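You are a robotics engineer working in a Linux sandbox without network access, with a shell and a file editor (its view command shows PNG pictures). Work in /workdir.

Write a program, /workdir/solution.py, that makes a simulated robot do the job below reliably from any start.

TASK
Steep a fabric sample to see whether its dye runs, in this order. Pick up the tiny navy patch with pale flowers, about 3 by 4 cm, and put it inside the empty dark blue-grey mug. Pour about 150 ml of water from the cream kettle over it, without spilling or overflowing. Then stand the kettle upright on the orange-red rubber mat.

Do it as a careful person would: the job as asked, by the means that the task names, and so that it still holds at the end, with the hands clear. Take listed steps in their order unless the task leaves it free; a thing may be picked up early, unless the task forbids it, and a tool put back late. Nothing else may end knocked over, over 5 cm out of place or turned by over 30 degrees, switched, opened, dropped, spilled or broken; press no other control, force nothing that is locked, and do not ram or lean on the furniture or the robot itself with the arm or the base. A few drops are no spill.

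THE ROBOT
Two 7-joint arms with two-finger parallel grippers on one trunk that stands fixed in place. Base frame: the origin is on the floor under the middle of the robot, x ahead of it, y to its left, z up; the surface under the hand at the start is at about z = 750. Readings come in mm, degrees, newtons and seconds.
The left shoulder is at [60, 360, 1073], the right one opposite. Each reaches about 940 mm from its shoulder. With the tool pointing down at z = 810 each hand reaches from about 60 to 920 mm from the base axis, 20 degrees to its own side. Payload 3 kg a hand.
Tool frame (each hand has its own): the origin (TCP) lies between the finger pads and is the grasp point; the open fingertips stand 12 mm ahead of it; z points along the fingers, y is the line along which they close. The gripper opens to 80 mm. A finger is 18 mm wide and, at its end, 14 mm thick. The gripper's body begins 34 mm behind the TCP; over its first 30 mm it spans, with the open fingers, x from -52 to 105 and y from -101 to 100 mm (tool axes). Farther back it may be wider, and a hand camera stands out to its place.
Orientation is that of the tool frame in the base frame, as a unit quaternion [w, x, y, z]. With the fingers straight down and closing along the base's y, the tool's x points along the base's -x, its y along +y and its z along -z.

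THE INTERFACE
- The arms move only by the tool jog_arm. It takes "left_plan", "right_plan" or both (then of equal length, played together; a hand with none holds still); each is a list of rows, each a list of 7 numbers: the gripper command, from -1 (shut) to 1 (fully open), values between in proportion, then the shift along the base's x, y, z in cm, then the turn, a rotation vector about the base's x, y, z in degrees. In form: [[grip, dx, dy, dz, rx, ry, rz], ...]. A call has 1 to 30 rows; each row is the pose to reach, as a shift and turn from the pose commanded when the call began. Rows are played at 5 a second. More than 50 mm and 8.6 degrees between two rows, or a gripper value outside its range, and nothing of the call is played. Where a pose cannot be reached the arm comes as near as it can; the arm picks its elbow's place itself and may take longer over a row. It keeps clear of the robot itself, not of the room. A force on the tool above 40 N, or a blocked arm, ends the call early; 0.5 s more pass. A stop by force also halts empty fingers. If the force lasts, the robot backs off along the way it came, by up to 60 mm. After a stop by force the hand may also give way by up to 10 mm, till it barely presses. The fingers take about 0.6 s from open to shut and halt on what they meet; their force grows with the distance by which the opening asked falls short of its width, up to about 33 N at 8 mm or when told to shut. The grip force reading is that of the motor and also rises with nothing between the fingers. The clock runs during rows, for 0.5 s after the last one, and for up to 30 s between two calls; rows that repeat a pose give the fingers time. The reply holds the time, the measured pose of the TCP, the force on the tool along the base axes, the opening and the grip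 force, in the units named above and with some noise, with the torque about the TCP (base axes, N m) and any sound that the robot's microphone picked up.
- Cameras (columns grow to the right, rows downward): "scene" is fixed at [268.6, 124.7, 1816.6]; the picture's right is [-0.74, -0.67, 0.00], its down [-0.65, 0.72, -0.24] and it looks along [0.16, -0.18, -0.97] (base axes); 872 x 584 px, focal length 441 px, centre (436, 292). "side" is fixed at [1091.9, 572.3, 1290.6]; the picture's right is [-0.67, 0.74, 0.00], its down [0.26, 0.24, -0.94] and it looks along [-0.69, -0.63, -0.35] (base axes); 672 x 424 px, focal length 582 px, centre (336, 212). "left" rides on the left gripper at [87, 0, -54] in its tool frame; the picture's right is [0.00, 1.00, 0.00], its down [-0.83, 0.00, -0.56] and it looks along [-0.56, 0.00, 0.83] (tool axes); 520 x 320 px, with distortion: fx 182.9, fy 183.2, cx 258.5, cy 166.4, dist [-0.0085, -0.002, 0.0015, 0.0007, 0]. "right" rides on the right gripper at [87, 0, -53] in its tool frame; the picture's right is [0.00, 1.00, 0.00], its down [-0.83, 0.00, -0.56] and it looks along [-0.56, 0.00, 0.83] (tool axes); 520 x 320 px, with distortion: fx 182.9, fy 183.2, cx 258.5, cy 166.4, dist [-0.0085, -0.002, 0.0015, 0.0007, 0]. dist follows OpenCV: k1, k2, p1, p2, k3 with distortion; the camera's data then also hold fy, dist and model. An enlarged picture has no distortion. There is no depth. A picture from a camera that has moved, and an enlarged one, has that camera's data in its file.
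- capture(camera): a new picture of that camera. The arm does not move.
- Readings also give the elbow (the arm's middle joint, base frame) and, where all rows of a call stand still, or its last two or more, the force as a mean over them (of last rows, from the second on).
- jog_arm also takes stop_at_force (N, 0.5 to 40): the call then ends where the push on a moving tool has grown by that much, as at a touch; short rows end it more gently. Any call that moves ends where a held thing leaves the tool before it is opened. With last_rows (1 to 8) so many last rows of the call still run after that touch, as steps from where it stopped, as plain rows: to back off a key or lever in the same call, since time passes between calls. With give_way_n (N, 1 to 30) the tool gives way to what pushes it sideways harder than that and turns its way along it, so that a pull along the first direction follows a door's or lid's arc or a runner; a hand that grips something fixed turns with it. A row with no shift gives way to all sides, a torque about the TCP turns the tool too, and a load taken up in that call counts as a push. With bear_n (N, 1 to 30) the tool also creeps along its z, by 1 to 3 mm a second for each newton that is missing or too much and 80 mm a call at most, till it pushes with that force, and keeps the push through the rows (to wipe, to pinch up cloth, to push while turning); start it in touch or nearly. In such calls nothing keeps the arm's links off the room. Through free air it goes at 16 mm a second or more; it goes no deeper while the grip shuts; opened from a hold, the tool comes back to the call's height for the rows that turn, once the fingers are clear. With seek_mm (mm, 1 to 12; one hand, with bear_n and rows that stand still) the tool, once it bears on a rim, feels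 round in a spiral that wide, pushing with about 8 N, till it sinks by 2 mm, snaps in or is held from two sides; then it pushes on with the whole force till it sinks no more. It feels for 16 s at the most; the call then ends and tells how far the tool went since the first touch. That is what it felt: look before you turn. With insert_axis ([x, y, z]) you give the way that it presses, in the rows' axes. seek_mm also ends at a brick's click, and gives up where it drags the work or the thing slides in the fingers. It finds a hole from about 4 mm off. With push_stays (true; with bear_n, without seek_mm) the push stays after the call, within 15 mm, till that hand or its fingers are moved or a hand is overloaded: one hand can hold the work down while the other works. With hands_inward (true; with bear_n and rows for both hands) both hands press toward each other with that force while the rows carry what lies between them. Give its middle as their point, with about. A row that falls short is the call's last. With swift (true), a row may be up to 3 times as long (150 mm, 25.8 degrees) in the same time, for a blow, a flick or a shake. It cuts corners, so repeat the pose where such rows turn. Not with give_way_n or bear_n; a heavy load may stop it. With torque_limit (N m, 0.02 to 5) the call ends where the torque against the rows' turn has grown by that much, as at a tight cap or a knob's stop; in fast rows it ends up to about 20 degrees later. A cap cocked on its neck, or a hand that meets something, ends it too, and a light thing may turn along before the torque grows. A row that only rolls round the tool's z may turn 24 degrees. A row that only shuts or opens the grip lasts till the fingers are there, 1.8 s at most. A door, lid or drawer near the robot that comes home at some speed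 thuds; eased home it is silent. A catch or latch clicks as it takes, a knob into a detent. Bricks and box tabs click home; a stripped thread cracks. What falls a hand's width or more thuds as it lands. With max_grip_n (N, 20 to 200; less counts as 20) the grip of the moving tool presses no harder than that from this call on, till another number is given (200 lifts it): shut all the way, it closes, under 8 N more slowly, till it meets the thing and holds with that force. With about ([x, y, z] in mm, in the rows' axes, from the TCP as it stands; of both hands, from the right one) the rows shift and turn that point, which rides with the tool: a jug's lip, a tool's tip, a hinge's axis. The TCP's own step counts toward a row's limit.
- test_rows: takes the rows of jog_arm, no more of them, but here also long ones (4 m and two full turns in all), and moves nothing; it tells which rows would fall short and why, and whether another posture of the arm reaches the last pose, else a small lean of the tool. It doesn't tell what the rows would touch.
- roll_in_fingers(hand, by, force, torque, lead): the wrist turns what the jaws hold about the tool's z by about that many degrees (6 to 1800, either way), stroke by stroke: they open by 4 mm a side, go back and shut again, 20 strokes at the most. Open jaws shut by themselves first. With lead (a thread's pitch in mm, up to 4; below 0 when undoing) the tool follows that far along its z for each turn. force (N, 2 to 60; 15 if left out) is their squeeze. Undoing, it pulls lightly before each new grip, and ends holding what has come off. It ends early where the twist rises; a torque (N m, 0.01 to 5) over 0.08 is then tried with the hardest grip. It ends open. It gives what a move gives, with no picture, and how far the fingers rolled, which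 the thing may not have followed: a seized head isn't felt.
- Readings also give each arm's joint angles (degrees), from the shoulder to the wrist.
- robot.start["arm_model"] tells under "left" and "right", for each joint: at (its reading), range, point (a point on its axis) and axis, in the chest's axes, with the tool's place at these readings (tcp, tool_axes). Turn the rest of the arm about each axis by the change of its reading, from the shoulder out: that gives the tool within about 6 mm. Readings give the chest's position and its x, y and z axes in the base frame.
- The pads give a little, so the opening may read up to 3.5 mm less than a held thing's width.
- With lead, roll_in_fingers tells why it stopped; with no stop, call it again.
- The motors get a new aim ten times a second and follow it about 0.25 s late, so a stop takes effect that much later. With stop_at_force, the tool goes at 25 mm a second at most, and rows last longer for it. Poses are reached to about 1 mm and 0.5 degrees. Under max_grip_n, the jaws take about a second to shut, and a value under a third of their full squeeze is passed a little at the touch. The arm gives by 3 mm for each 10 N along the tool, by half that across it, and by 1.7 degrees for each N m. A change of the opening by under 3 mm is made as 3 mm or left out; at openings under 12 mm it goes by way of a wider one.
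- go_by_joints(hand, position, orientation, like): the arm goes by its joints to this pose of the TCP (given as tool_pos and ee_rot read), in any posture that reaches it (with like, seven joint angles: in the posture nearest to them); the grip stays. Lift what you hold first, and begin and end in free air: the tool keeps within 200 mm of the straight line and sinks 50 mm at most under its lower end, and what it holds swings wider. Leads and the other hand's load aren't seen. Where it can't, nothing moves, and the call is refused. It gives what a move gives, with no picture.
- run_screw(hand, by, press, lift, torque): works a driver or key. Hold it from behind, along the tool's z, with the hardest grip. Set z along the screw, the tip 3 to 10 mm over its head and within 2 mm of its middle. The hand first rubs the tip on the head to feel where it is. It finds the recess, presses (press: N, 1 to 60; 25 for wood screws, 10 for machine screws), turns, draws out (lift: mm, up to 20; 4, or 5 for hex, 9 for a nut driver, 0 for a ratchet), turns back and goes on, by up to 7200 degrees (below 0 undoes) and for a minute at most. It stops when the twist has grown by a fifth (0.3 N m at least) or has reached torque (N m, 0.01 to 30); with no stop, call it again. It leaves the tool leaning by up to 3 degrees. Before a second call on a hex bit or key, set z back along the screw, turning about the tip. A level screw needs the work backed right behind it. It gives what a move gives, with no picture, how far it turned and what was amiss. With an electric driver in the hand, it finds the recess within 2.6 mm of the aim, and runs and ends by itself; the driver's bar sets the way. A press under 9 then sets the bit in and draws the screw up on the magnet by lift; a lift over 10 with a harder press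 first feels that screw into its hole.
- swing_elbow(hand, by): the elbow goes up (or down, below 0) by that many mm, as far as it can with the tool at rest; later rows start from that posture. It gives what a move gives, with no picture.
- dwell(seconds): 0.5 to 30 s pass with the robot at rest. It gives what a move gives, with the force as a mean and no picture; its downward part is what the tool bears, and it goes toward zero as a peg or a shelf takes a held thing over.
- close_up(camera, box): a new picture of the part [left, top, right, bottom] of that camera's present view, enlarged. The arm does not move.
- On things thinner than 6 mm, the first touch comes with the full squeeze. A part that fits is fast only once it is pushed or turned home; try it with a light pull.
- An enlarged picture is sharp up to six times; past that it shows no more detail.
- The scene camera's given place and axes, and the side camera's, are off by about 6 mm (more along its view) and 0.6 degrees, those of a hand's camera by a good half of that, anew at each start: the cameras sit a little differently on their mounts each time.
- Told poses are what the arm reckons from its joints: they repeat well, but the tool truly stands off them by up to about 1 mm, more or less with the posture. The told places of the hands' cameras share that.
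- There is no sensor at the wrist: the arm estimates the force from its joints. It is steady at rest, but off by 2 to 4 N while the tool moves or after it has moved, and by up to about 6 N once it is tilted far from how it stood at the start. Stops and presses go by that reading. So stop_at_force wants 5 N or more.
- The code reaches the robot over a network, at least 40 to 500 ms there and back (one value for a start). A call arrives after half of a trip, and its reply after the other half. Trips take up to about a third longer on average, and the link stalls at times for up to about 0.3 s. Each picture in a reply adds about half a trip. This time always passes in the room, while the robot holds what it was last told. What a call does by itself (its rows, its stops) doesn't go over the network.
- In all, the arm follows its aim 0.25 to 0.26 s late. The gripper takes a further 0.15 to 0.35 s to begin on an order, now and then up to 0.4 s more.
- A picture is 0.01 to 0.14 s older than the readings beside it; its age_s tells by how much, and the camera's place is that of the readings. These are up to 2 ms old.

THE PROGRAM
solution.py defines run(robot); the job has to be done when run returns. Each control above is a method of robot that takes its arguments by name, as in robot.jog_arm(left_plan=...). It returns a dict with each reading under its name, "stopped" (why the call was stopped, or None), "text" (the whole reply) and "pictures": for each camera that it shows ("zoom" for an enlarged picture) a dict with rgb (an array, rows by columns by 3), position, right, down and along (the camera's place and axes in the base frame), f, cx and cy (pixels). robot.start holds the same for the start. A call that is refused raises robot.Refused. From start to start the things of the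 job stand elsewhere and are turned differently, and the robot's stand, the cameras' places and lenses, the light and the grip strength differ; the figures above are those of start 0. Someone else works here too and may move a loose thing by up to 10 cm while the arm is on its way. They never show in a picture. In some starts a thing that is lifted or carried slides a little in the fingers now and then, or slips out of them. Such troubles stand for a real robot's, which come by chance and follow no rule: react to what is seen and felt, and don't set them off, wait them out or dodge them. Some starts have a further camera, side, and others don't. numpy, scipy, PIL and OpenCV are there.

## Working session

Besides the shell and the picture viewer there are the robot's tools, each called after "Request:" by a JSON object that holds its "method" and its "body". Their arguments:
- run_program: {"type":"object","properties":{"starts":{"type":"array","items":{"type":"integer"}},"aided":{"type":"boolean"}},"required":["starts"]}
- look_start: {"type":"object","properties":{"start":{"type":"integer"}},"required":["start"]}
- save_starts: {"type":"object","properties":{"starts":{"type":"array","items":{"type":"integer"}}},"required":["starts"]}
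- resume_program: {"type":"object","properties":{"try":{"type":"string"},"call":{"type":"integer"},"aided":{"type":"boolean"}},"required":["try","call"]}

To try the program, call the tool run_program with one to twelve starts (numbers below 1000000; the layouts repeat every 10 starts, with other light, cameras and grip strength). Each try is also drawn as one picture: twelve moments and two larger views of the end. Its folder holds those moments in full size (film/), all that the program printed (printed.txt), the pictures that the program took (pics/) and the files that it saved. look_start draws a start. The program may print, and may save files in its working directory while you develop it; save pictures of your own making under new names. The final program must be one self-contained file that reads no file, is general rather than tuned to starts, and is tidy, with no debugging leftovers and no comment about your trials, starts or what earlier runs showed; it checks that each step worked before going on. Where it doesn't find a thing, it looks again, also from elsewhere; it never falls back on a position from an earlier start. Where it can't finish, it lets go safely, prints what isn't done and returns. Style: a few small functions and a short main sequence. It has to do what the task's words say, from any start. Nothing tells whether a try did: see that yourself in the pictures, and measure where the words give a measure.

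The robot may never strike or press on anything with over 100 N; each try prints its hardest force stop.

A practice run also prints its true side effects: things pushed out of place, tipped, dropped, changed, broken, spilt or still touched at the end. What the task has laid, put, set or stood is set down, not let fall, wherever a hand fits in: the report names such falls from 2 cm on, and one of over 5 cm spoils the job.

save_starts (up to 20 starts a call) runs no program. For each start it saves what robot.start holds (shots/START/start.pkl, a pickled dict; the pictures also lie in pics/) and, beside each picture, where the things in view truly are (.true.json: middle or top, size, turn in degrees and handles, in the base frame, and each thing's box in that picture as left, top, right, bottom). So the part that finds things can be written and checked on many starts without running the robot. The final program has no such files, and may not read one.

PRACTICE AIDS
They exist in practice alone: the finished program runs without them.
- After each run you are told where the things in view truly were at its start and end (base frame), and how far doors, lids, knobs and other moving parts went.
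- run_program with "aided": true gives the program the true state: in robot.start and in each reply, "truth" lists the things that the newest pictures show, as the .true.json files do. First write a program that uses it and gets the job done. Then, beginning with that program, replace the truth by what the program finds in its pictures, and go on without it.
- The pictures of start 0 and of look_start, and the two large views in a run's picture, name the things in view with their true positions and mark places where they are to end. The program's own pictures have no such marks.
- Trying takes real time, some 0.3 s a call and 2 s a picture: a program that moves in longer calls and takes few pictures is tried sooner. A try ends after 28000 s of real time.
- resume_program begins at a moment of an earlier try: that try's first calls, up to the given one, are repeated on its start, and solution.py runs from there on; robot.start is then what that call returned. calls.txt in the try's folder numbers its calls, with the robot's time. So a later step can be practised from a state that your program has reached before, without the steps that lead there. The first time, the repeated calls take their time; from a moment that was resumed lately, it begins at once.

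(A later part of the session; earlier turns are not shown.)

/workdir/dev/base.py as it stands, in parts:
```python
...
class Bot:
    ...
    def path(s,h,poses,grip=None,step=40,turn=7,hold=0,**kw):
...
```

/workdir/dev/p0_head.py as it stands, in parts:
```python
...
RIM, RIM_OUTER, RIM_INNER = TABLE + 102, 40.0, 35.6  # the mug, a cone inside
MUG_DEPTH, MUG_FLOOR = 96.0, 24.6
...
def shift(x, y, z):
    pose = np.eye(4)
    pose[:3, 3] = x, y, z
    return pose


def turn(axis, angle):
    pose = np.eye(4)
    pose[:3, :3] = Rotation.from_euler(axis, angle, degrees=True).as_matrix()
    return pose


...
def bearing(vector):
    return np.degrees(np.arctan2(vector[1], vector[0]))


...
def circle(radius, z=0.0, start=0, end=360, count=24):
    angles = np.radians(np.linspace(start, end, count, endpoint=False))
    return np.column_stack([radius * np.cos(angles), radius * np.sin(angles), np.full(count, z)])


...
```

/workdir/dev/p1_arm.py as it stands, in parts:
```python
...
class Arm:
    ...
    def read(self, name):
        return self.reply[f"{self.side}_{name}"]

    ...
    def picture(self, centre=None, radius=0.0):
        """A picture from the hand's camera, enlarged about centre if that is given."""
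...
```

Request:
{"method": "run_program", "body": {"starts": [21], "aided": true}}

```text
start 21: the program ran to its end; ended at 153 s after 113 calls; force stops 0; side effects: none; picture: runs/008_start21/film.png
truly, at the start (base frame, mm): navy floral patch middle [519.0, -280.0, 753.0], its own corners [[530.0, -299.0, 752.0], [510.0, -298.0, 751.0], [507.0, -284.0, 754.0], [527.0, -298.0, 753.0]], 63% lying open; grey mug middle [787.0, -193.0, 801.0], turned -80.0 degrees; kettle middle [420.0, 191.0, 848.0], turned -105.0 degrees; iron rest top [370.0, -110.0, 756.0], turned -90.0 degrees; kettle lid middle [428.0, 218.0, 949.0], turned to -0.0 degrees (shut 0.0, open 82.0); kettle switch middle [320.0, 194.0, 772.0], turned to -0.0 degrees (shut 0.0, open 14.0); silicone iron rest middle [370.0, -110.0, 753.0], turned -90.0 degrees; blue mountain fabric middle [697.0, -277.0, 755.0], its own corners [[766.0, -351.0, 751.0], [661.0, -380.0, 751.0], [630.0, -204.0, 760.0], [768.0, -344.0, 760.0]], 28% lying open; orange floral fabric middle [644.0, -85.0, 765.0], its own corners [[707.0, -151.0, 761.0], [629.0, -163.0, 763.0], [605.0, -77.0, 764.0], [706.0, -150.0, 763.0]], 58% lying open; sheet of paper middle [644.0, -70.0, 750.0], its own corners [[778.0, 40.0, 750.0], [490.0, 11.0, 750.0], [509.0, -180.0, 750.0], [797.0, -151.0, 750.0]], 100% lying open; black pen middle [756.0, 84.0, 821.0], turned -146.0 degrees
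truly, at the end (base frame, mm): navy floral patch middle [790.0, -174.0, 763.0], its own corners [[804.0, -189.0, 764.0], [800.0, -189.0, 757.0], [791.0, -178.0, 757.0], [795.0, -192.0, 766.0]], 43% lying open; grey mug middle [787.0, -193.0, 801.0], turned -80.0 degrees; kettle middle [386.0, -135.0, 854.0], turned -61.0 degrees; iron rest top [370.0, -110.0, 756.0], turned -90.0 degrees; kettle lid middle [373.0, -110.0, 954.0], turned to -0.0 degrees (shut 0.0, open 82.0); kettle switch middle [314.0, -203.0, 778.0], turned to 0.0 degrees (shut 0.0, open 14.0)
truly, parts that move: kettle lid turns from 0 (shut) to 82 (open) degrees: -0 at the start, -0 to -0 on the way, -0 at the end; kettle switch turns from 0 (shut) to 14 (open) degrees: -0 at the start, -0 to -0 on the way, 0 at the end
present right 0 0 25
```

View /workdir/runs/008_start21/film.png

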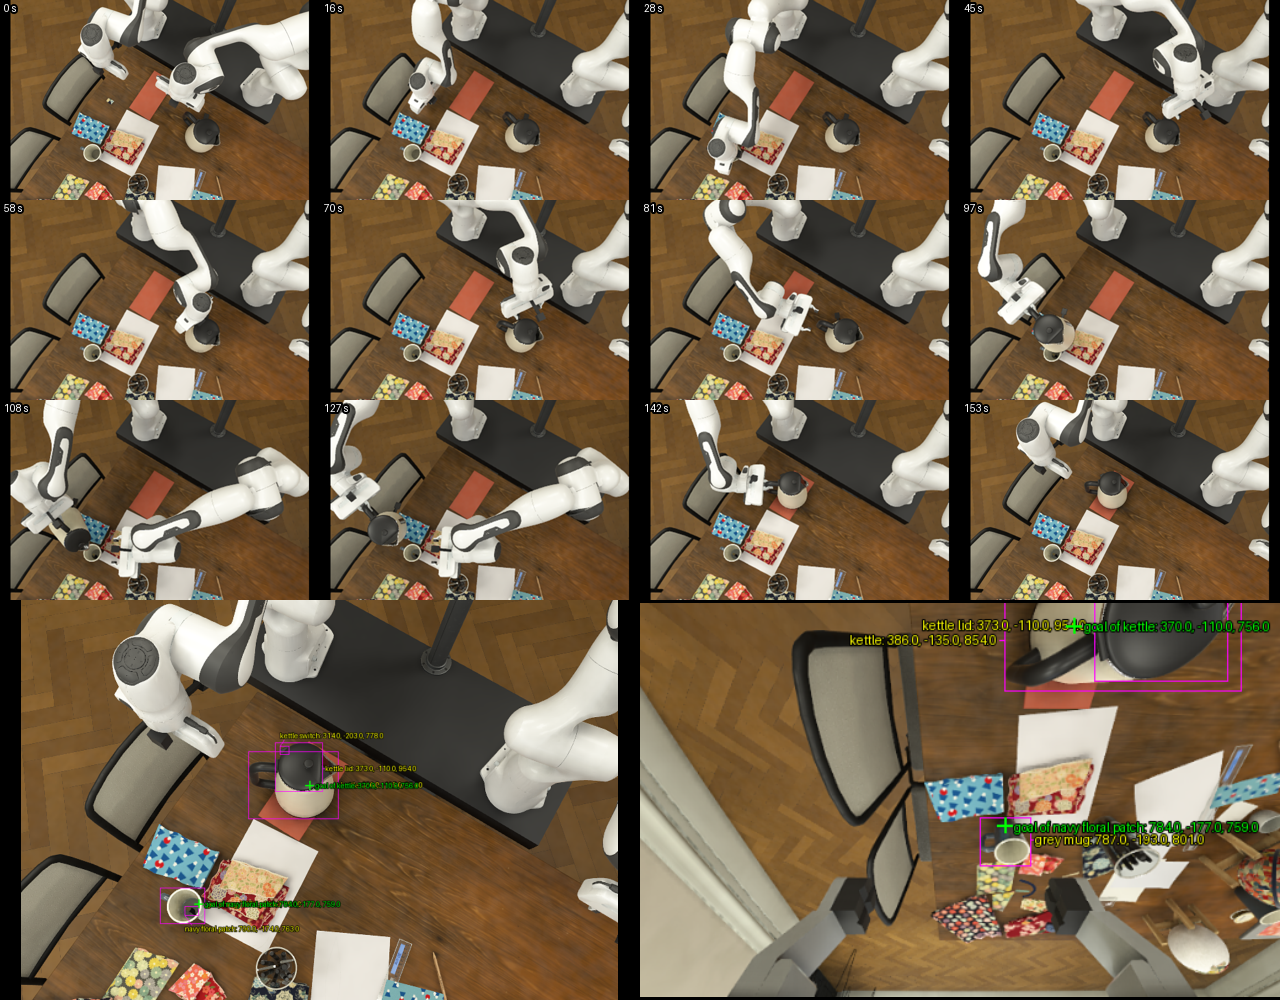

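```bash
cd /workdir && cat runs/008_start21/log.txt | cut -c1-190; ls runs/008_start21 runs/008_start21/pics | head -80; cat tools/u.py tools/mont.py
```

```text
1 0.8 park>rise l [408, 48, 1100] F [0, 0, 0] w 80.0 q [32, -15, 10, 131, 3, 64, 40]
2 3.2 park>swing l [380, 560, 1200] F [0, 0, -1] w 80.0 q [-10, -35, -17, 132, -9, 82, -23]
3 test look_down>reaches right hand would fall short: row 5 (row 5: joint 2, 7 at its end (1 is at the shoulder); short by 1.0 mm and 7.0 degrees; another posture of the arm r
4 pic 0 right 
5 pic 1 right 
6 test look_down>reaches right hand would fall short: row 5 (row 5: joint 7 at its end (1 is at the shoulder); short by 3.0 mm and 18.0 degrees; another posture of the arm rea
7 pic 2 right 
8 test look_down>reaches right hand would fall short: row 5 (row 5: joint 7 at its end (1 is at the shoulder); short by 3.0 mm and 14.0 degrees; another posture of the arm rea
9 pic 3 right 
10 test look_down>reaches every row is in reach
11 9.4 look_down>travel r [466, -283, 937] F [0, 0, 0] w 80.0 q [16, -13, -6, 160, -45, 21, -102]
12 11.6 look_down>travel r [468, -288, 893] F [-2, 1, 0] w 80.0 q [-9, 4, 10, 144, -146, -6, -42]
13 pic 4 right 
14 16.0 travel r [519, -280, 798] F [-1, 0, 0] w 40.2 q [10, 19, 0, 143, -1, 18, -78]
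15 pic 5 right 
16 16.9  r [519, -280, 775] F [0, 0, 1] w 40.2 q [11, 23, -1, 142, 1, 15, -79]
17 18.5  r [519, -280, 763] F [0, -1, 1] w 40.2 q [11, 25, -1, 142, 1, 13, -79] stopped in row 5 (right hand): the force on the tool changed by as much as was asked; the commanded pose now l
18 20.4 grip r [519, -280, 763] F [1, 0, 0] w 3.1 q [11, 25, -1, 142, 1, 13, -79]
19 22.4 rise r [519, -280, 921] F [1, 0, -1] w 3.1 q [11, 0, -1, 143, 0, 36, -78]
20 pic 6 right 
21 24.9 travel r [784, -176, 912] F [0, 1, 0] w 3.1 q [11, 46, 4, 73, -3, 61, -94]
22 pic 7 right 
23 25.9  r [785, -176, 872] F [0, 0, -1] w 3.1 q [11, 49, 4, 74, -4, 58, -94]
24 27.5  r [784, -176, 828] F [0, 0, 0] w 3.1 q [12, 53, 2, 74, -2, 54, -95]
25 29.8 grip r [784, -176, 828] F [0, 0, 0] w 12.9 q [12, 53, 2, 74, -2, 54, -95]
26 30.6  r [784, -176, 835] F [1, 0, -1] w 12.9 q [12, 52, 3, 74, -2, 54, -95]
27 32.4 grip r [784, -176, 836] F [1, 0, -1] w 19.9 q [12, 52, 3, 74, -2, 54, -95]
28 33.1  r [785, -176, 845] F [1, 0, -1] w 19.9 q [12, 52, 3, 74, -2, 55, -95]
29 34.9 grip r [784, -176, 844] F [1, 0, -1] w 29.6 q [12, 52, 3, 74, -2, 55, -95]
30 36.3 rise r [784, -177, 942] F [-1, 1, -1] w 29.6 q [12, 44, 3, 72, -2, 64, -94]
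31 test look_down>reaches every row is in reach
32 39.9 look_down>travel r [734, -189, 992] F [0, 1, -1] w 79.6 q [-5, 22, 19, 113, -18, 19, -168]
33 pic 8 right 
34 test look_down>reaches every row is in reach
35 42.9 look_down>travel r [335, -77, 1111] F [0, 0, -1] w 79.6 q [32, -45, 15, 161, 18, 36, -193]
36 pic 9 right 
37 test look_down>reaches every row is in reach
38 45.4 look_down>travel r [366, 234, 1182] F [-1, -1, -1] w 79.6 q [32, 5, 32, 106, -5, 42, -177]
39 pic 10 right 
40 test look_down>reaches every row is in reach
41 46.6 look_down>travel r [400, 174, 1142] F [1, 1, -1] w 79.6 q [29, 0, 29, 118, 0, 34, -180]
42 pic 11 right 
43 test present>reaches every row is in reach
44 52.4 present>travel r [406, 137, 1044] F [0, 2, 0] w 79.6 q [35, 12, 21, 108, -5, 61, -17]
45 pic 12 right present
46 53.5 present r [406, 137, 973] F [0, 1, 0] w 79.6 q [36, 17, 20, 112, -7, 52, -15]
47 55.7 present r [406, 137, 933] F [0, 1, 0] w 79.6 q [36, 20, 20, 114, -9, 47, -14]
48 57.9 present>grip r [406, 137, 933] F [-1, 0, 0] w 23.8 q [36, 20, 20, 114, -9, 47, -14]
49 59.9 present r [442, 135, 934] F [0, -1, -6] w 23.8 q [31, 24, 22, 109, -11, 49, -40]
50 62.6 present>grip r [442, 135, 934] F [-1, 0, -1] w 79.6 q [31, 24, 22, 109, -11, 49, -40]
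51 64.4 present>rise r [442, 135, 1080] F [0, 0, -1] w 79.6 q [30, 14, 25, 100, -6, 67, -44]
52 test look_down>reaches every row is in reach
53 69.9 look_down>travel r [400, 174, 1142] F [1, 1, 0] w 79.6 q [23, 0, 35, 118, 0, 34, -180]
54 pic 13 right 
55 75.4 travel r [440, -5, 1148] F [0, 2, 0] w 79.6 q [14, -6, 29, 112, -1, 77, -44]
56 77.3 travel r [451, -50, 1150] F [0, 2, 0] w 79.6 q [10, -12, 26, 119, 6, 72, -16]
57 79.8 swing r [463, 22, 988] F [4, 1, -2] w 79.6 q [-43, 42, 71, 134, 80, 50, 29]
58 81.1  r [456, 61, 898] F [2, 3, -2] w 79.6 q [-29, 55, 60, 127, 80, 45, 19]
59 pic 14 right 
60 82.0  r [456, 61, 898] F [2, 3, -2] w 79.6 q [-29, 55, 60, 127, 80, 45, 19]
61 85.0  r [446, 120, 898] F [3, 2, -2] w 79.6 q [-21, 59, 61, 122, 85, 41, 17]
62 87.4 grip r [446, 120, 898] F [2, 2, -3] w 0.0 q [-21, 59, 61, 122, 85, 41, 17]
63 pic 15 right 
64 89.5  r [446, 120, 927] F [4, 3, -14] w 0.0 q [-24, 56, 65, 123, 86, 39, 19]
65 pic 16 right 
66 91.7  r [446, 120, 1057] F [3, 2, -15] w 0.0 q [-34, 42, 80, 127, 90, 40, 32]
67 97.3  r [682, -287, 1050] F [2, 2, -13] w 0.0 q [-65, 43, 62, 112, 63, 64, 51]
68 99.2  r [732, -372, 1048] F [2, 2, -15] w 0.0 q [-62, 48, 56, 100, 58, 67, 56]
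69 102.4 swing l [717, -60, 1015] F [0, -1, 0] w 80.0 q [12, 34, 26, 94, 92, 16, 63]
70 pic 17 left 
71 pic 18 right 
72 108.0  r [742, -334, 1012] F [2, 0, -8] w 0.0 q [-36, 29, 38, 99, 17, 52, 92]
73 pic 19 left 
74 pic 20 right 
75 110.6  r [746, -319, 1020] F [-1, 0, -14] w 0.0 q [-30, 28, 34, 96, 9, 55, 100]
76 pic 21 left 
77 112.3  r [749, -310, 1029] F [0, 1, -14] w 0.0 q [-26, 28, 32, 93, 4, 57, 105]
78 pic 22 left 
79 113.8  r [751, -302, 1034] F [0, 0, -14] w 0.0 q [-23, 28, 30, 91, 0, 60, 109]
80 pic 23 left 
81 pic 24 right 
82 115.4  r [752, -296, 1038] F [1, 1, -14] w 0.0 q [-21, 28, 29, 90, -2, 61, 110]
83 pic 25 left 
84 116.7  r [754, -291, 1041] F [1, 1, -14] w 0.0 q [-19, 29, 28, 88, -4, 63, 112]
85 pic 26 left 
86 117.9  r [755, -287, 1044] F [0, 0, -14] w 0.0 q [-18, 29, 28, 87, -6, 64, 114]
87 pic 27 left 
88 119.0  r [756, -282, 1046] F [0, -1, -15] w 0.0 q [-17, 29, 27, 85, -7, 66, 115]
89 pic 28 left 
90 pic 29 right 
91 120.2  r [757, -280, 1048] F [0, 1, -13] w 0.0 q [-16, 30, 27, 84, -8, 66, 116]
92 pic 30 left 
93 121.1  r [757, -278, 1050] F [0, 0, -15] w 0.0 q [-15, 30, 27, 84, -9, 67, 117]
94 pic 31 left 
95 126.7  r [730, -378, 1067] F [2, 3, -15] w 0.0 q [-60, 38, 54, 100, 51, 64, 64]
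96 129.2  r [732, -372, 1038] F [2, 2, -15] w 0.0 q [-62, 50, 56, 99, 57, 67, 55]
97 pic 32 left 
98 130.5 park>rise l [717, -60, 1079] F [0, -1, -1] w 80.0 q [14, 28, 23, 95, 81, 17, 78]
99 133.7 park>swing l [380, 560, 1200] F [0, -1, 1] w 80.0 q [-11, -35, -16, 132, -9, 82, -23]
100 137.7  r [420, -197, 1044] F [5, 4, -14] w 0.0 q [-79, 28, 77, 137, 48, 91, 43]
101 pic 33 right 
102 140.0  r [420, -196, 919] F [4, 3, -14] w 0.0 q [-61, 44, 57, 135, 37, 78, 38]
103 pic 34 right 
104 142.1  r [421, -197, 905] F [7, 0, 2] w 0.0 q [-60, 46, 54, 134, 36, 78, 37]
105 146.0 grip r [422, -198, 904] F [3, 2, -2] w 80.0 q [-60, 46, 54, 133, 36, 78, 37]
106 147.4  r [454, -258, 904] F [4, 3, -2] w 80.0 q [-61, 48, 50, 125, 31, 86, 39]
107 pic 35 right 
108 149.7 park>rise r [454, -257, 1080] F [4, 3, -3] w 80.0 q [-78, 24, 69, 128, 46, 102, 46]
109 152.9 park>swing r [501, -301, 1170] F [-1, 1, -1] w 80.0 q [2, -21, 4, 126, 2, 75, 6]
110 test look_down>reaches right hand would fall short: row 5 (row 5: joint 7 at its end (1 is at the shoulder); short by 3.0 mm and 14.0 degrees; another posture of the arm rea
111 pic 36 right 
112 test look_down>reaches right hand would fall short: row 5 (row 5: joint 7 at its end (1 is at the shoulder); short by 2.0 mm and 11.0 degrees; another posture of the arm rea
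113 pic 37 right 
runs/008_start21:
calls.txt
film
film.png
log.txt
pics
pics.json
printed.txt
solution.py

runs/008_start21/pics:
000_left.json
000_left.png
000_right.json
000_right.png
000_scene.json
000_scene.png
000_side.json
000_side.png
004_right.json
004_right.png
005_zoom.json
005_zoom.png
007_right.json
007_right.png
009_zoom.json
009_zoom.png
014_zoom.json
014_zoom.png
017_zoom.json
017_zoom.png
023_zoom.json
023_zoom.png
025_right.json
025_right.png
039_zoom.json
039_zoom.png
042_right.json
042_right.png
046_right.json
046_right.png
049_zoom.json
049_zoom.png
053_right.json
053_right.png
065_zoom.json
065_zoom.png
072_right.json
072_right.png
077_right.json
077_right.png
079_right.json
079_right.png
085_zoom.json
085_zoom.png
087_right.json
087_right.png
090_zoom.json
090_zoom.png
091_right.json
091_right.png
093_zoom.json
093_zoom.png
095_zoom.json
095_zoom.png
098_zoom.json
098_zoom.png
099_right.json
099_right.png
101_zoom.json
101_zoom.png
103_zoom.json
103_zoom.png
105_zoom.json
105_zoom.png
107_zoom.json
107_zoom.png
108_right.json
108_right.png
111_zoom.json
import json,cv2,numpy as np,sys
sys.path.insert(0,'/workdir/dev')
from base import *
def load(f):
    f=f.replace('.png','').replace('.json','')
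    p={k:(np.array(v) if k in('position','right','down','along') else v) for k,v in json.load(open(f+'.json')).items()}
    p['rgb']=cv2.imread(f+'.png')[...,::-1].copy(); return p
def plane(pic,o,u,v,ur,vr,s=3,grid=20):
    U,V=np.meshgrid(np.arange(ur[0],ur[1],1/s),np.arange(vr[1],vr[0],-1/s))
    P=np.asarray(o,float)+U[...,None]*np.asarray(u,float)+V[...,None]*np.asarray(v,float)
    m=project(pic,P).astype(np.float32)
    im=cv2.remap(pic['rgb'],m[...,0],m[...,1],cv2.INTER_CUBIC)[...,::-1].copy()
    if grid:
        ov=im.copy()
        for a in range(int(np.ceil(ur[0]/grid))*grid,int(ur[1]),grid):
            x=int((a-ur[0])*s); cv2.line(ov,(x,0),(x,im.shape[0]),(0,255,0),1); cv2.putText(im,str(a),(x+1,10),0,.35,(0,255,255),1);cv2.putText(ov,str(a),(x+1,10),0,.35,(0,255,255),1)
        for a in range(int(np.ceil(vr[0]/grid))*grid,int(vr[1]),grid):
            y=int((vr[1]-a)*s); cv2.line(ov,(0,y),(im.shape[1],y),(0,255,0),1); cv2.putText(im,str(a),(0,y-1),0,.35,(0,255,255),1);cv2.putText(ov,str(a),(0,y-1),0,.35,(0,255,255),1)
        im=cv2.addWeighted(im,.65,ov,.35,0)
    return im
def ray(pic,uv):
    d=pic['along']+pic['right']*(uv[0]-pic['cx'])/pic['f']+pic['down']*(uv[1]-pic['cy'])/pic.get('fy',pic['f']); return unit(d)
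def tri(*pu):
    A=np.zeros((3,3));b=np.zeros(3)
    for p,uv in pu:
        d=ray(p,uv);M=np.eye(3)-np.outer(d,d);A+=M;b+=M@p['position']
    return np.linalg.solve(A,b)
import sys,cv2,numpy as np
out,cols,scale=sys.argv[1],int(sys.argv[2]),float(sys.argv[3])
ims=[]
for f in sys.argv[4:]:
    im=cv2.imread(f)
    if im is None: continue
    im=cv2.resize(im,None,fx=scale,fy=scale,interpolation=cv2.INTER_AREA if scale<1 else cv2.INTER_CUBIC)
    cv2.putText(im,f[-34:],(3,12),0,0.4,(0,255,255),1)
    ims.append(im)
H=max(i.shape[0] for i in ims);W=max(i.shape[1] for i in ims)
rows=-(-len(ims)//cols)
M=np.zeros((rows*H,cols*W,3),np.uint8)
for k,i in enumerate(ims):
    r,c=divmod(k,cols);M[r*H:r*H+i.shape[0],c*W:c*W+i.shape[1]]=i
cv2.imwrite(out,M)
```

```bash
cd /workdir && P=runs/008_start21/pics; python tools/mont.py view/a.png 4 0.75 $P/014_zoom.png $P/017_zoom.png $P/023_zoom.png $P/025_right.png $P/039_zoom.png $P/042_right.png $P/046_right.png $P/049_zoom.png $P/053_right.png $P/065_zoom.png $P/072_right.png $P/077_right.png $P/079_right.png $P/087_right.png $P/091_right.png $P/108_right.png; python tools/mont.py view/b.png 4 0.75 $P/085_zoom.png $P/090_zoom.png $P/093_zoom.png $P/095_zoom.png $P/098_zoom.png $P/101_zoom.png $P/103_zoom.png $P/105_zoom.png $P/107_zoom.png $P/111_zoom.png $P/11[2-9]_zoom.png $P/12*_right.png; ls $P | tail -22
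```

```text
105_zoom.json
105_zoom.png
107_zoom.json
107_zoom.png
108_right.json
108_right.png
111_zoom.json
111_zoom.png
113_zoom.json
113_zoom.png
117_zoom.json
117_zoom.png
122_right.json
122_right.png
124_right.json
124_right.png
129_right.json
129_right.png
134_zoom.json
134_zoom.png
136_zoom.json
136_zoom.png
```

View /workdir/view/a.png

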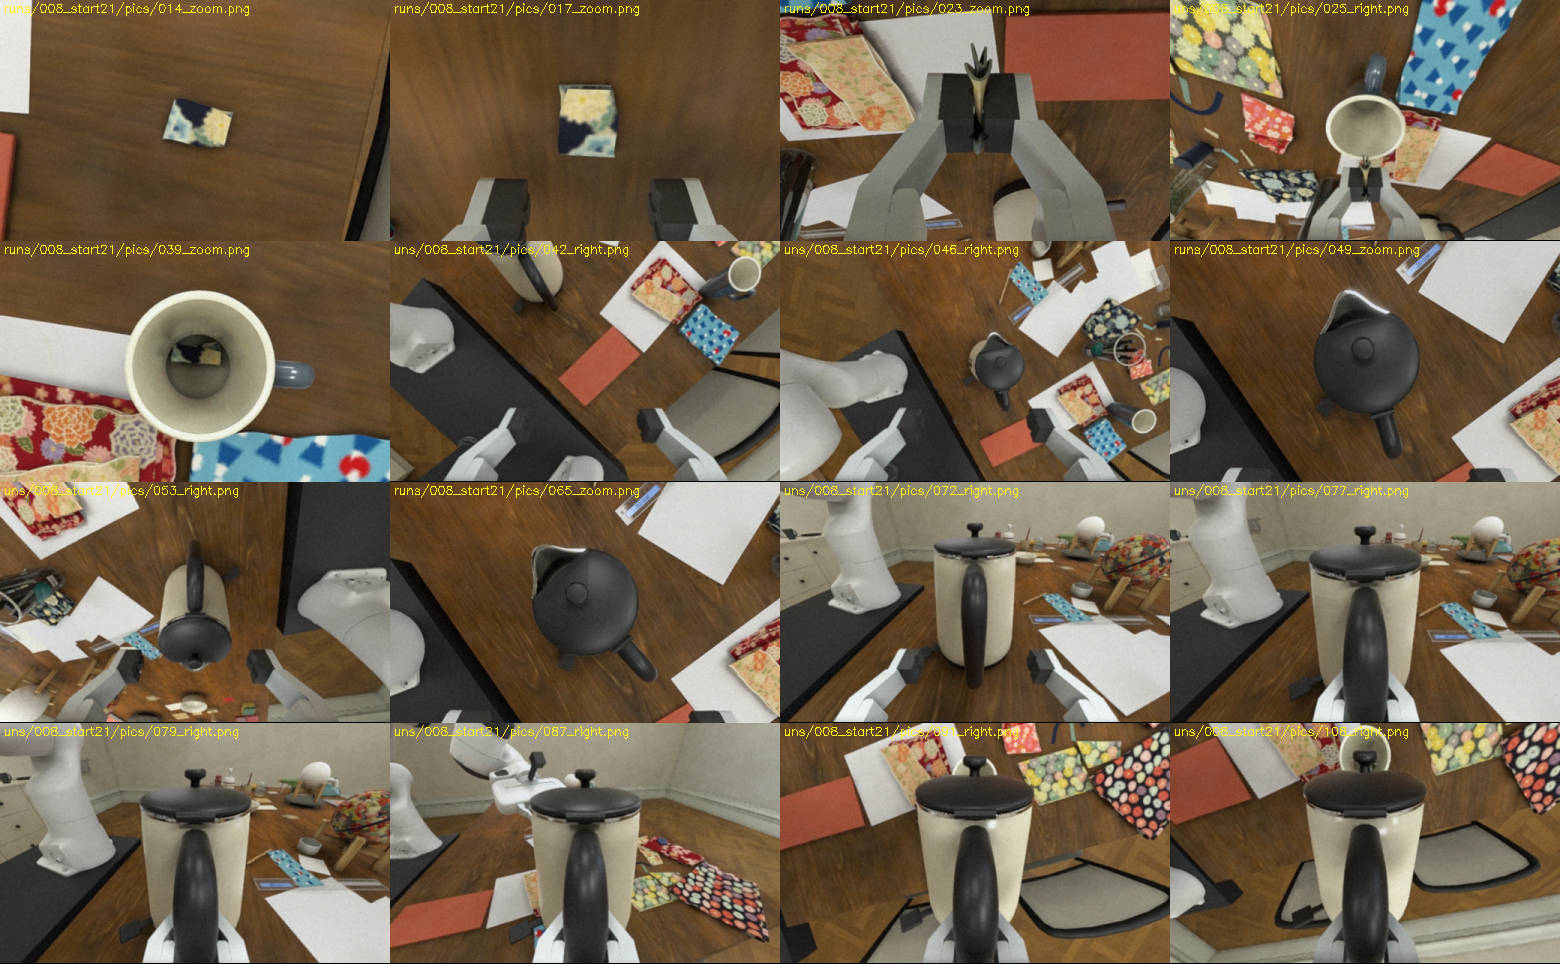

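View /workdir/view/b.png

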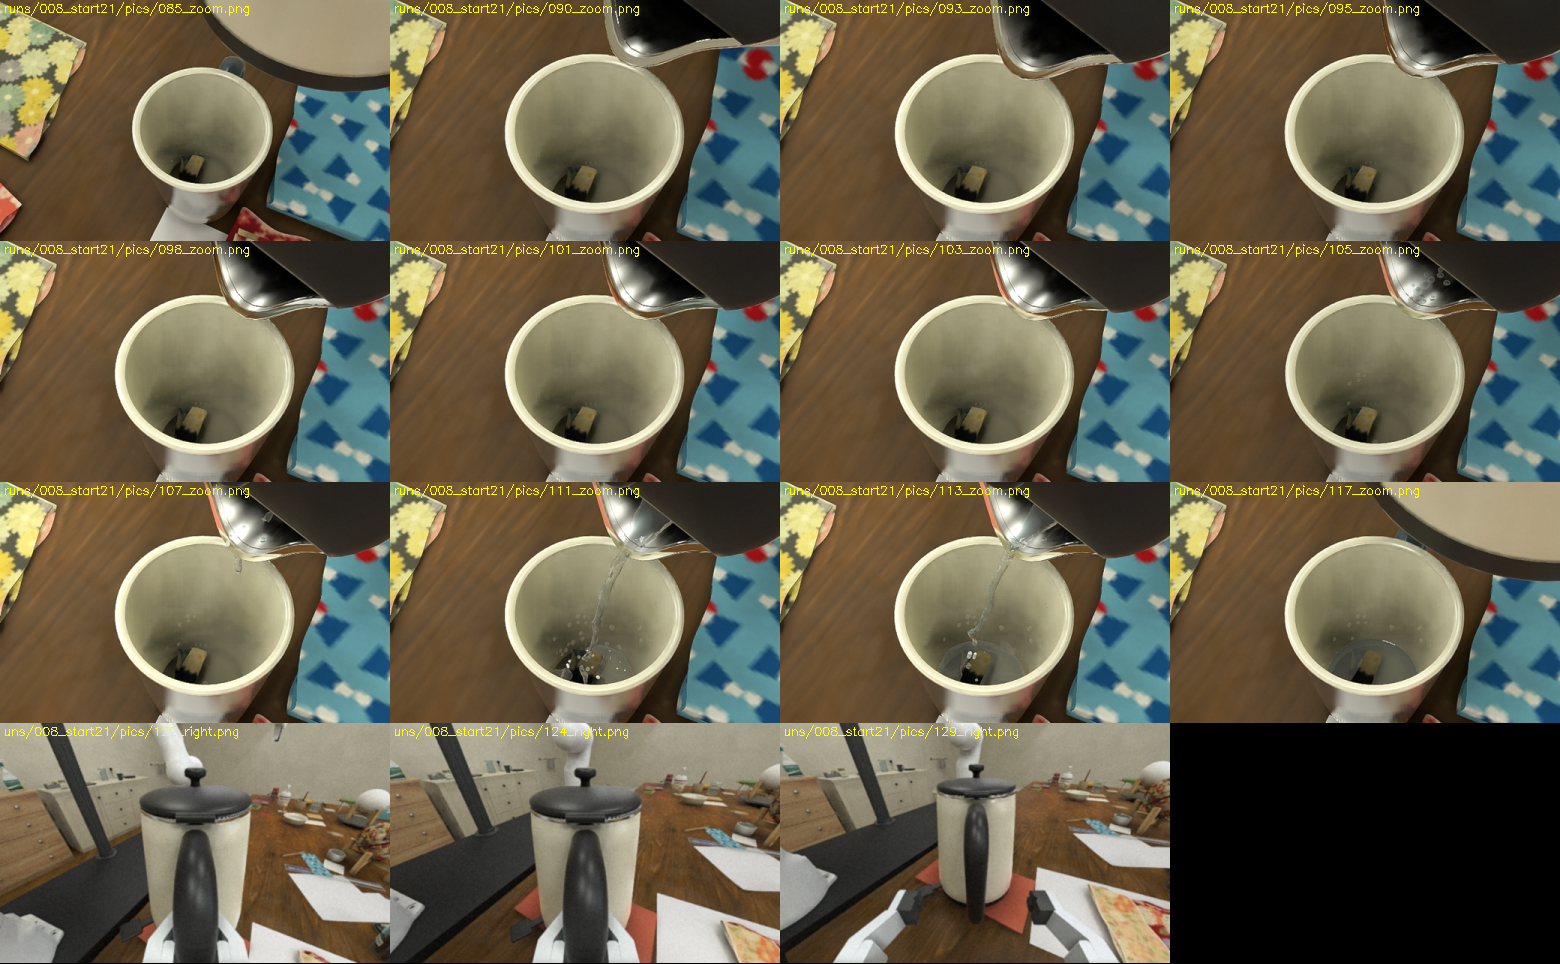

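```bash
cd /workdir && cat > dev/p2_see.py <<'EOF'


# ---------------------------------------------------------------- pictures

def project(picture, points):
    offset = np.asarray(points, float) - picture["position"]
    depth = np.maximum(offset @ picture["along"], 1)
    x, y = offset @ picture["right"] / depth, offset @ picture["down"] / depth
    k1, k2, p1, p2, k3 = picture.get("dist", (0,) * 5)
    r = np.minimum(x * x + y * y, 4)
    radial = 1 + r * (k1 + r * (k2 + r * k3))
    x, y = x * radial + 2 * p1 * x * y + p2 * (r + 2 * x * x), y * radial + p1 * (r + 2 * y * y) + 2 * p2 * x * y
    return np.stack([picture["cx"] + picture["f"] * x, picture["cy"] + picture.get("fy", picture["f"]) * y], -1)


def colours(picture, points):
    """The logarithms of red, green and blue where a grid of points shows; NaN outside the picture."""
    pixels = project(picture, points).astype(np.float32)
    rgb = cv2.remap(picture["rgb"].astype(np.float32), pixels, None, cv2.INTER_LINEAR, borderValue=(np.nan,) * 3)
    return np.log(rgb + 8)


def fit_rim(picture, guess):
    """The middle of the mug's rim, moved till the pale ring of the known size fits the picture."""
    rings = np.array([circle(r, count=90) for r in (RIM_INNER - 1, RIM_INNER + 1, RIM_OUTER - 1, RIM_OUTER + 1)])

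    def misfit(middle, spread):
        wall, inner, outer, beyond = colours(picture, middle + rings * [spread, spread, 1]).mean(-1)
        return -np.nansum(np.tanh(4 * (inner - wall)) + np.tanh(2 * (outer - beyond))) / 180
    best = minimize(misfit, guess, args=(1,), method="Nelder-Mead",
                    options=dict(initial_simplex=guess + np.vstack([[0, 0, 0], np.diag([2, 2, 6])]), xatol=.05, fatol=1e-3))
    return best.x, -best.fun
EOF
cat > tools/v.py <<'EOF'
import json,cv2,numpy as np,glob,os,sys
exec(open('/workdir/dev/p0_head.py').read()); exec(open('/workdir/dev/p2_see.py').read())
def load(f):
    f=f.replace('.png','').replace('.json','')
    p={k:(np.array(v) if k in('position','right','down','along') else v) for k,v in json.load(open(f+'.json')).items()}
    p['rgb']=cv2.imread(f+'.png')[...,::-1].copy(); p['file']=f; return p
def runpics(d):
    fs=[f for f in sorted(glob.glob(d+'/pics/*.png')) if not os.path.basename(f).startswith('000_')]
    T=json.load(open(d+'/pics.json')); assert len(T)==len(fs),(len(T),len(fs))
    return [{**t,**load(f)} for f,t in zip(fs,T)]
def tr(p,name):
    for t in p['truth']:
        if t['name']==name: return t
def true_mug(p):
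    m=tr(p,'grey mug')
    if not m: return None
    a=np.radians(m['yaw']); mug=np.array(m['centre'])-17*np.array([np.cos(a),np.sin(a),0]); mug[2]=RIM; return mug
def true_kettle(p):
    k=tr(p,'kettle')
    return k and shift(*k['centre'])@turn('z',k['yaw'])@turn('y',-k['tilt'])@shift(-28,0,-98)
def tile(ims,cols,out,scale=1):
    ims=[cv2.resize(np.ascontiguousarray(i),None,fx=scale,fy=scale,interpolation=cv2.INTER_AREA if scale<1 else cv2.INTER_CUBIC) for i in ims]
    H=max(i.shape[0] for i in ims)+2;W=max(i.shape[1] for i in ims)+2
    M=np.zeros((-(-len(ims)//cols)*H,cols*W,3),np.uint8)
    for k,i in enumerate(ims):
        r,c=divmod(k,cols);M[r*H:r*H+i.shape[0],c*W:c*W+i.shape[1]]=i if i.ndim==3 else i[...,None]
    cv2.imwrite(out,M[...,::-1])
EOF
cat > /tmp/t.py <<'EOF'
exec(open('/workdir/tools/v.py').read())
P=[p for p in runpics('runs/008_start21') if p['cam']=='left']
print(P[0].keys())
ims=[]
def wall(p,m):
    far=bearing(m-p['position'])
    d=np.arange(0,110,.5)
    return colours(p,m+np.array([circle(np.interp(z,[0,96,120],[RIM_INNER,MUG_FLOOR,MUG_FLOOR-2.75]),-z,far-100,far+100,160) for z in d]))
ref=None
for p in P:
    g=true_mug(p); m,s=fit_rim(p,g); print((m-g).round(2),round(s,2),p['age_s'] if 'age_s' in p else '')
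    w=wall(p,m)
    if p is P[3]: ref=w
    ims.append(np.clip((np.exp(w)-8)*1.4,0,255).astype(np.uint8))
    if ref is not None: last=np.clip(128+(w-ref)*500,0,255).astype(np.uint8); ims.append(last)
tile(ims[-12:],6,'view/a.png',1.5)
EOF
python /tmp/t.py; ls runs/006_start1/pics | grep png | tr '\n' ' '
```

```text
dict_keys(['call', 'cam', 'who', 'clock', 'truth', 'hand', 'position', 'right', 'down', 'along', 'f', 'cx', 'cy', 'age_s', 'rgb', 'file'])
[-5.8   3.27  7.46] 0.91 0.045
[-6.21  3.93  7.02] 0.86 0.049
[-5.86  2.62  6.25] 0.81 0.048
[-6.37  4.    7.58] 0.83 0.043
[-5.85  3.23  7.71] 0.78 0.039
[-5.81  3.28  7.51] 0.77 0.024
[-6.08  3.13  5.74] 0.8 0.047
[-6.15  3.88  7.09] 0.82 0.027
[-5.48  3.45  6.8 ] 0.79 0.044
[-6.23  4.09  7.64] 0.8 0.031
[-6.02  2.46  5.57] 0.78 0.038
[-5.93  3.05  6.73] 0.87 0.055
000_left.png 000_right.png 000_scene.png 000_side.png 008_right.png 009_zoom.png 015_right.png 019_right.png 022_right.png 026_right.png 030_right.png 031_zoom.png 043_side.png 044_right.png 061_zoom.png 065_zoom.png 069_zoom.png 072_zoom.png 076_zoom.png 079_zoom.png 083_zoom.png 086_zoom.png 090_zoom.png 093_zoom.png 097_side.png 098_zoom.png 
```

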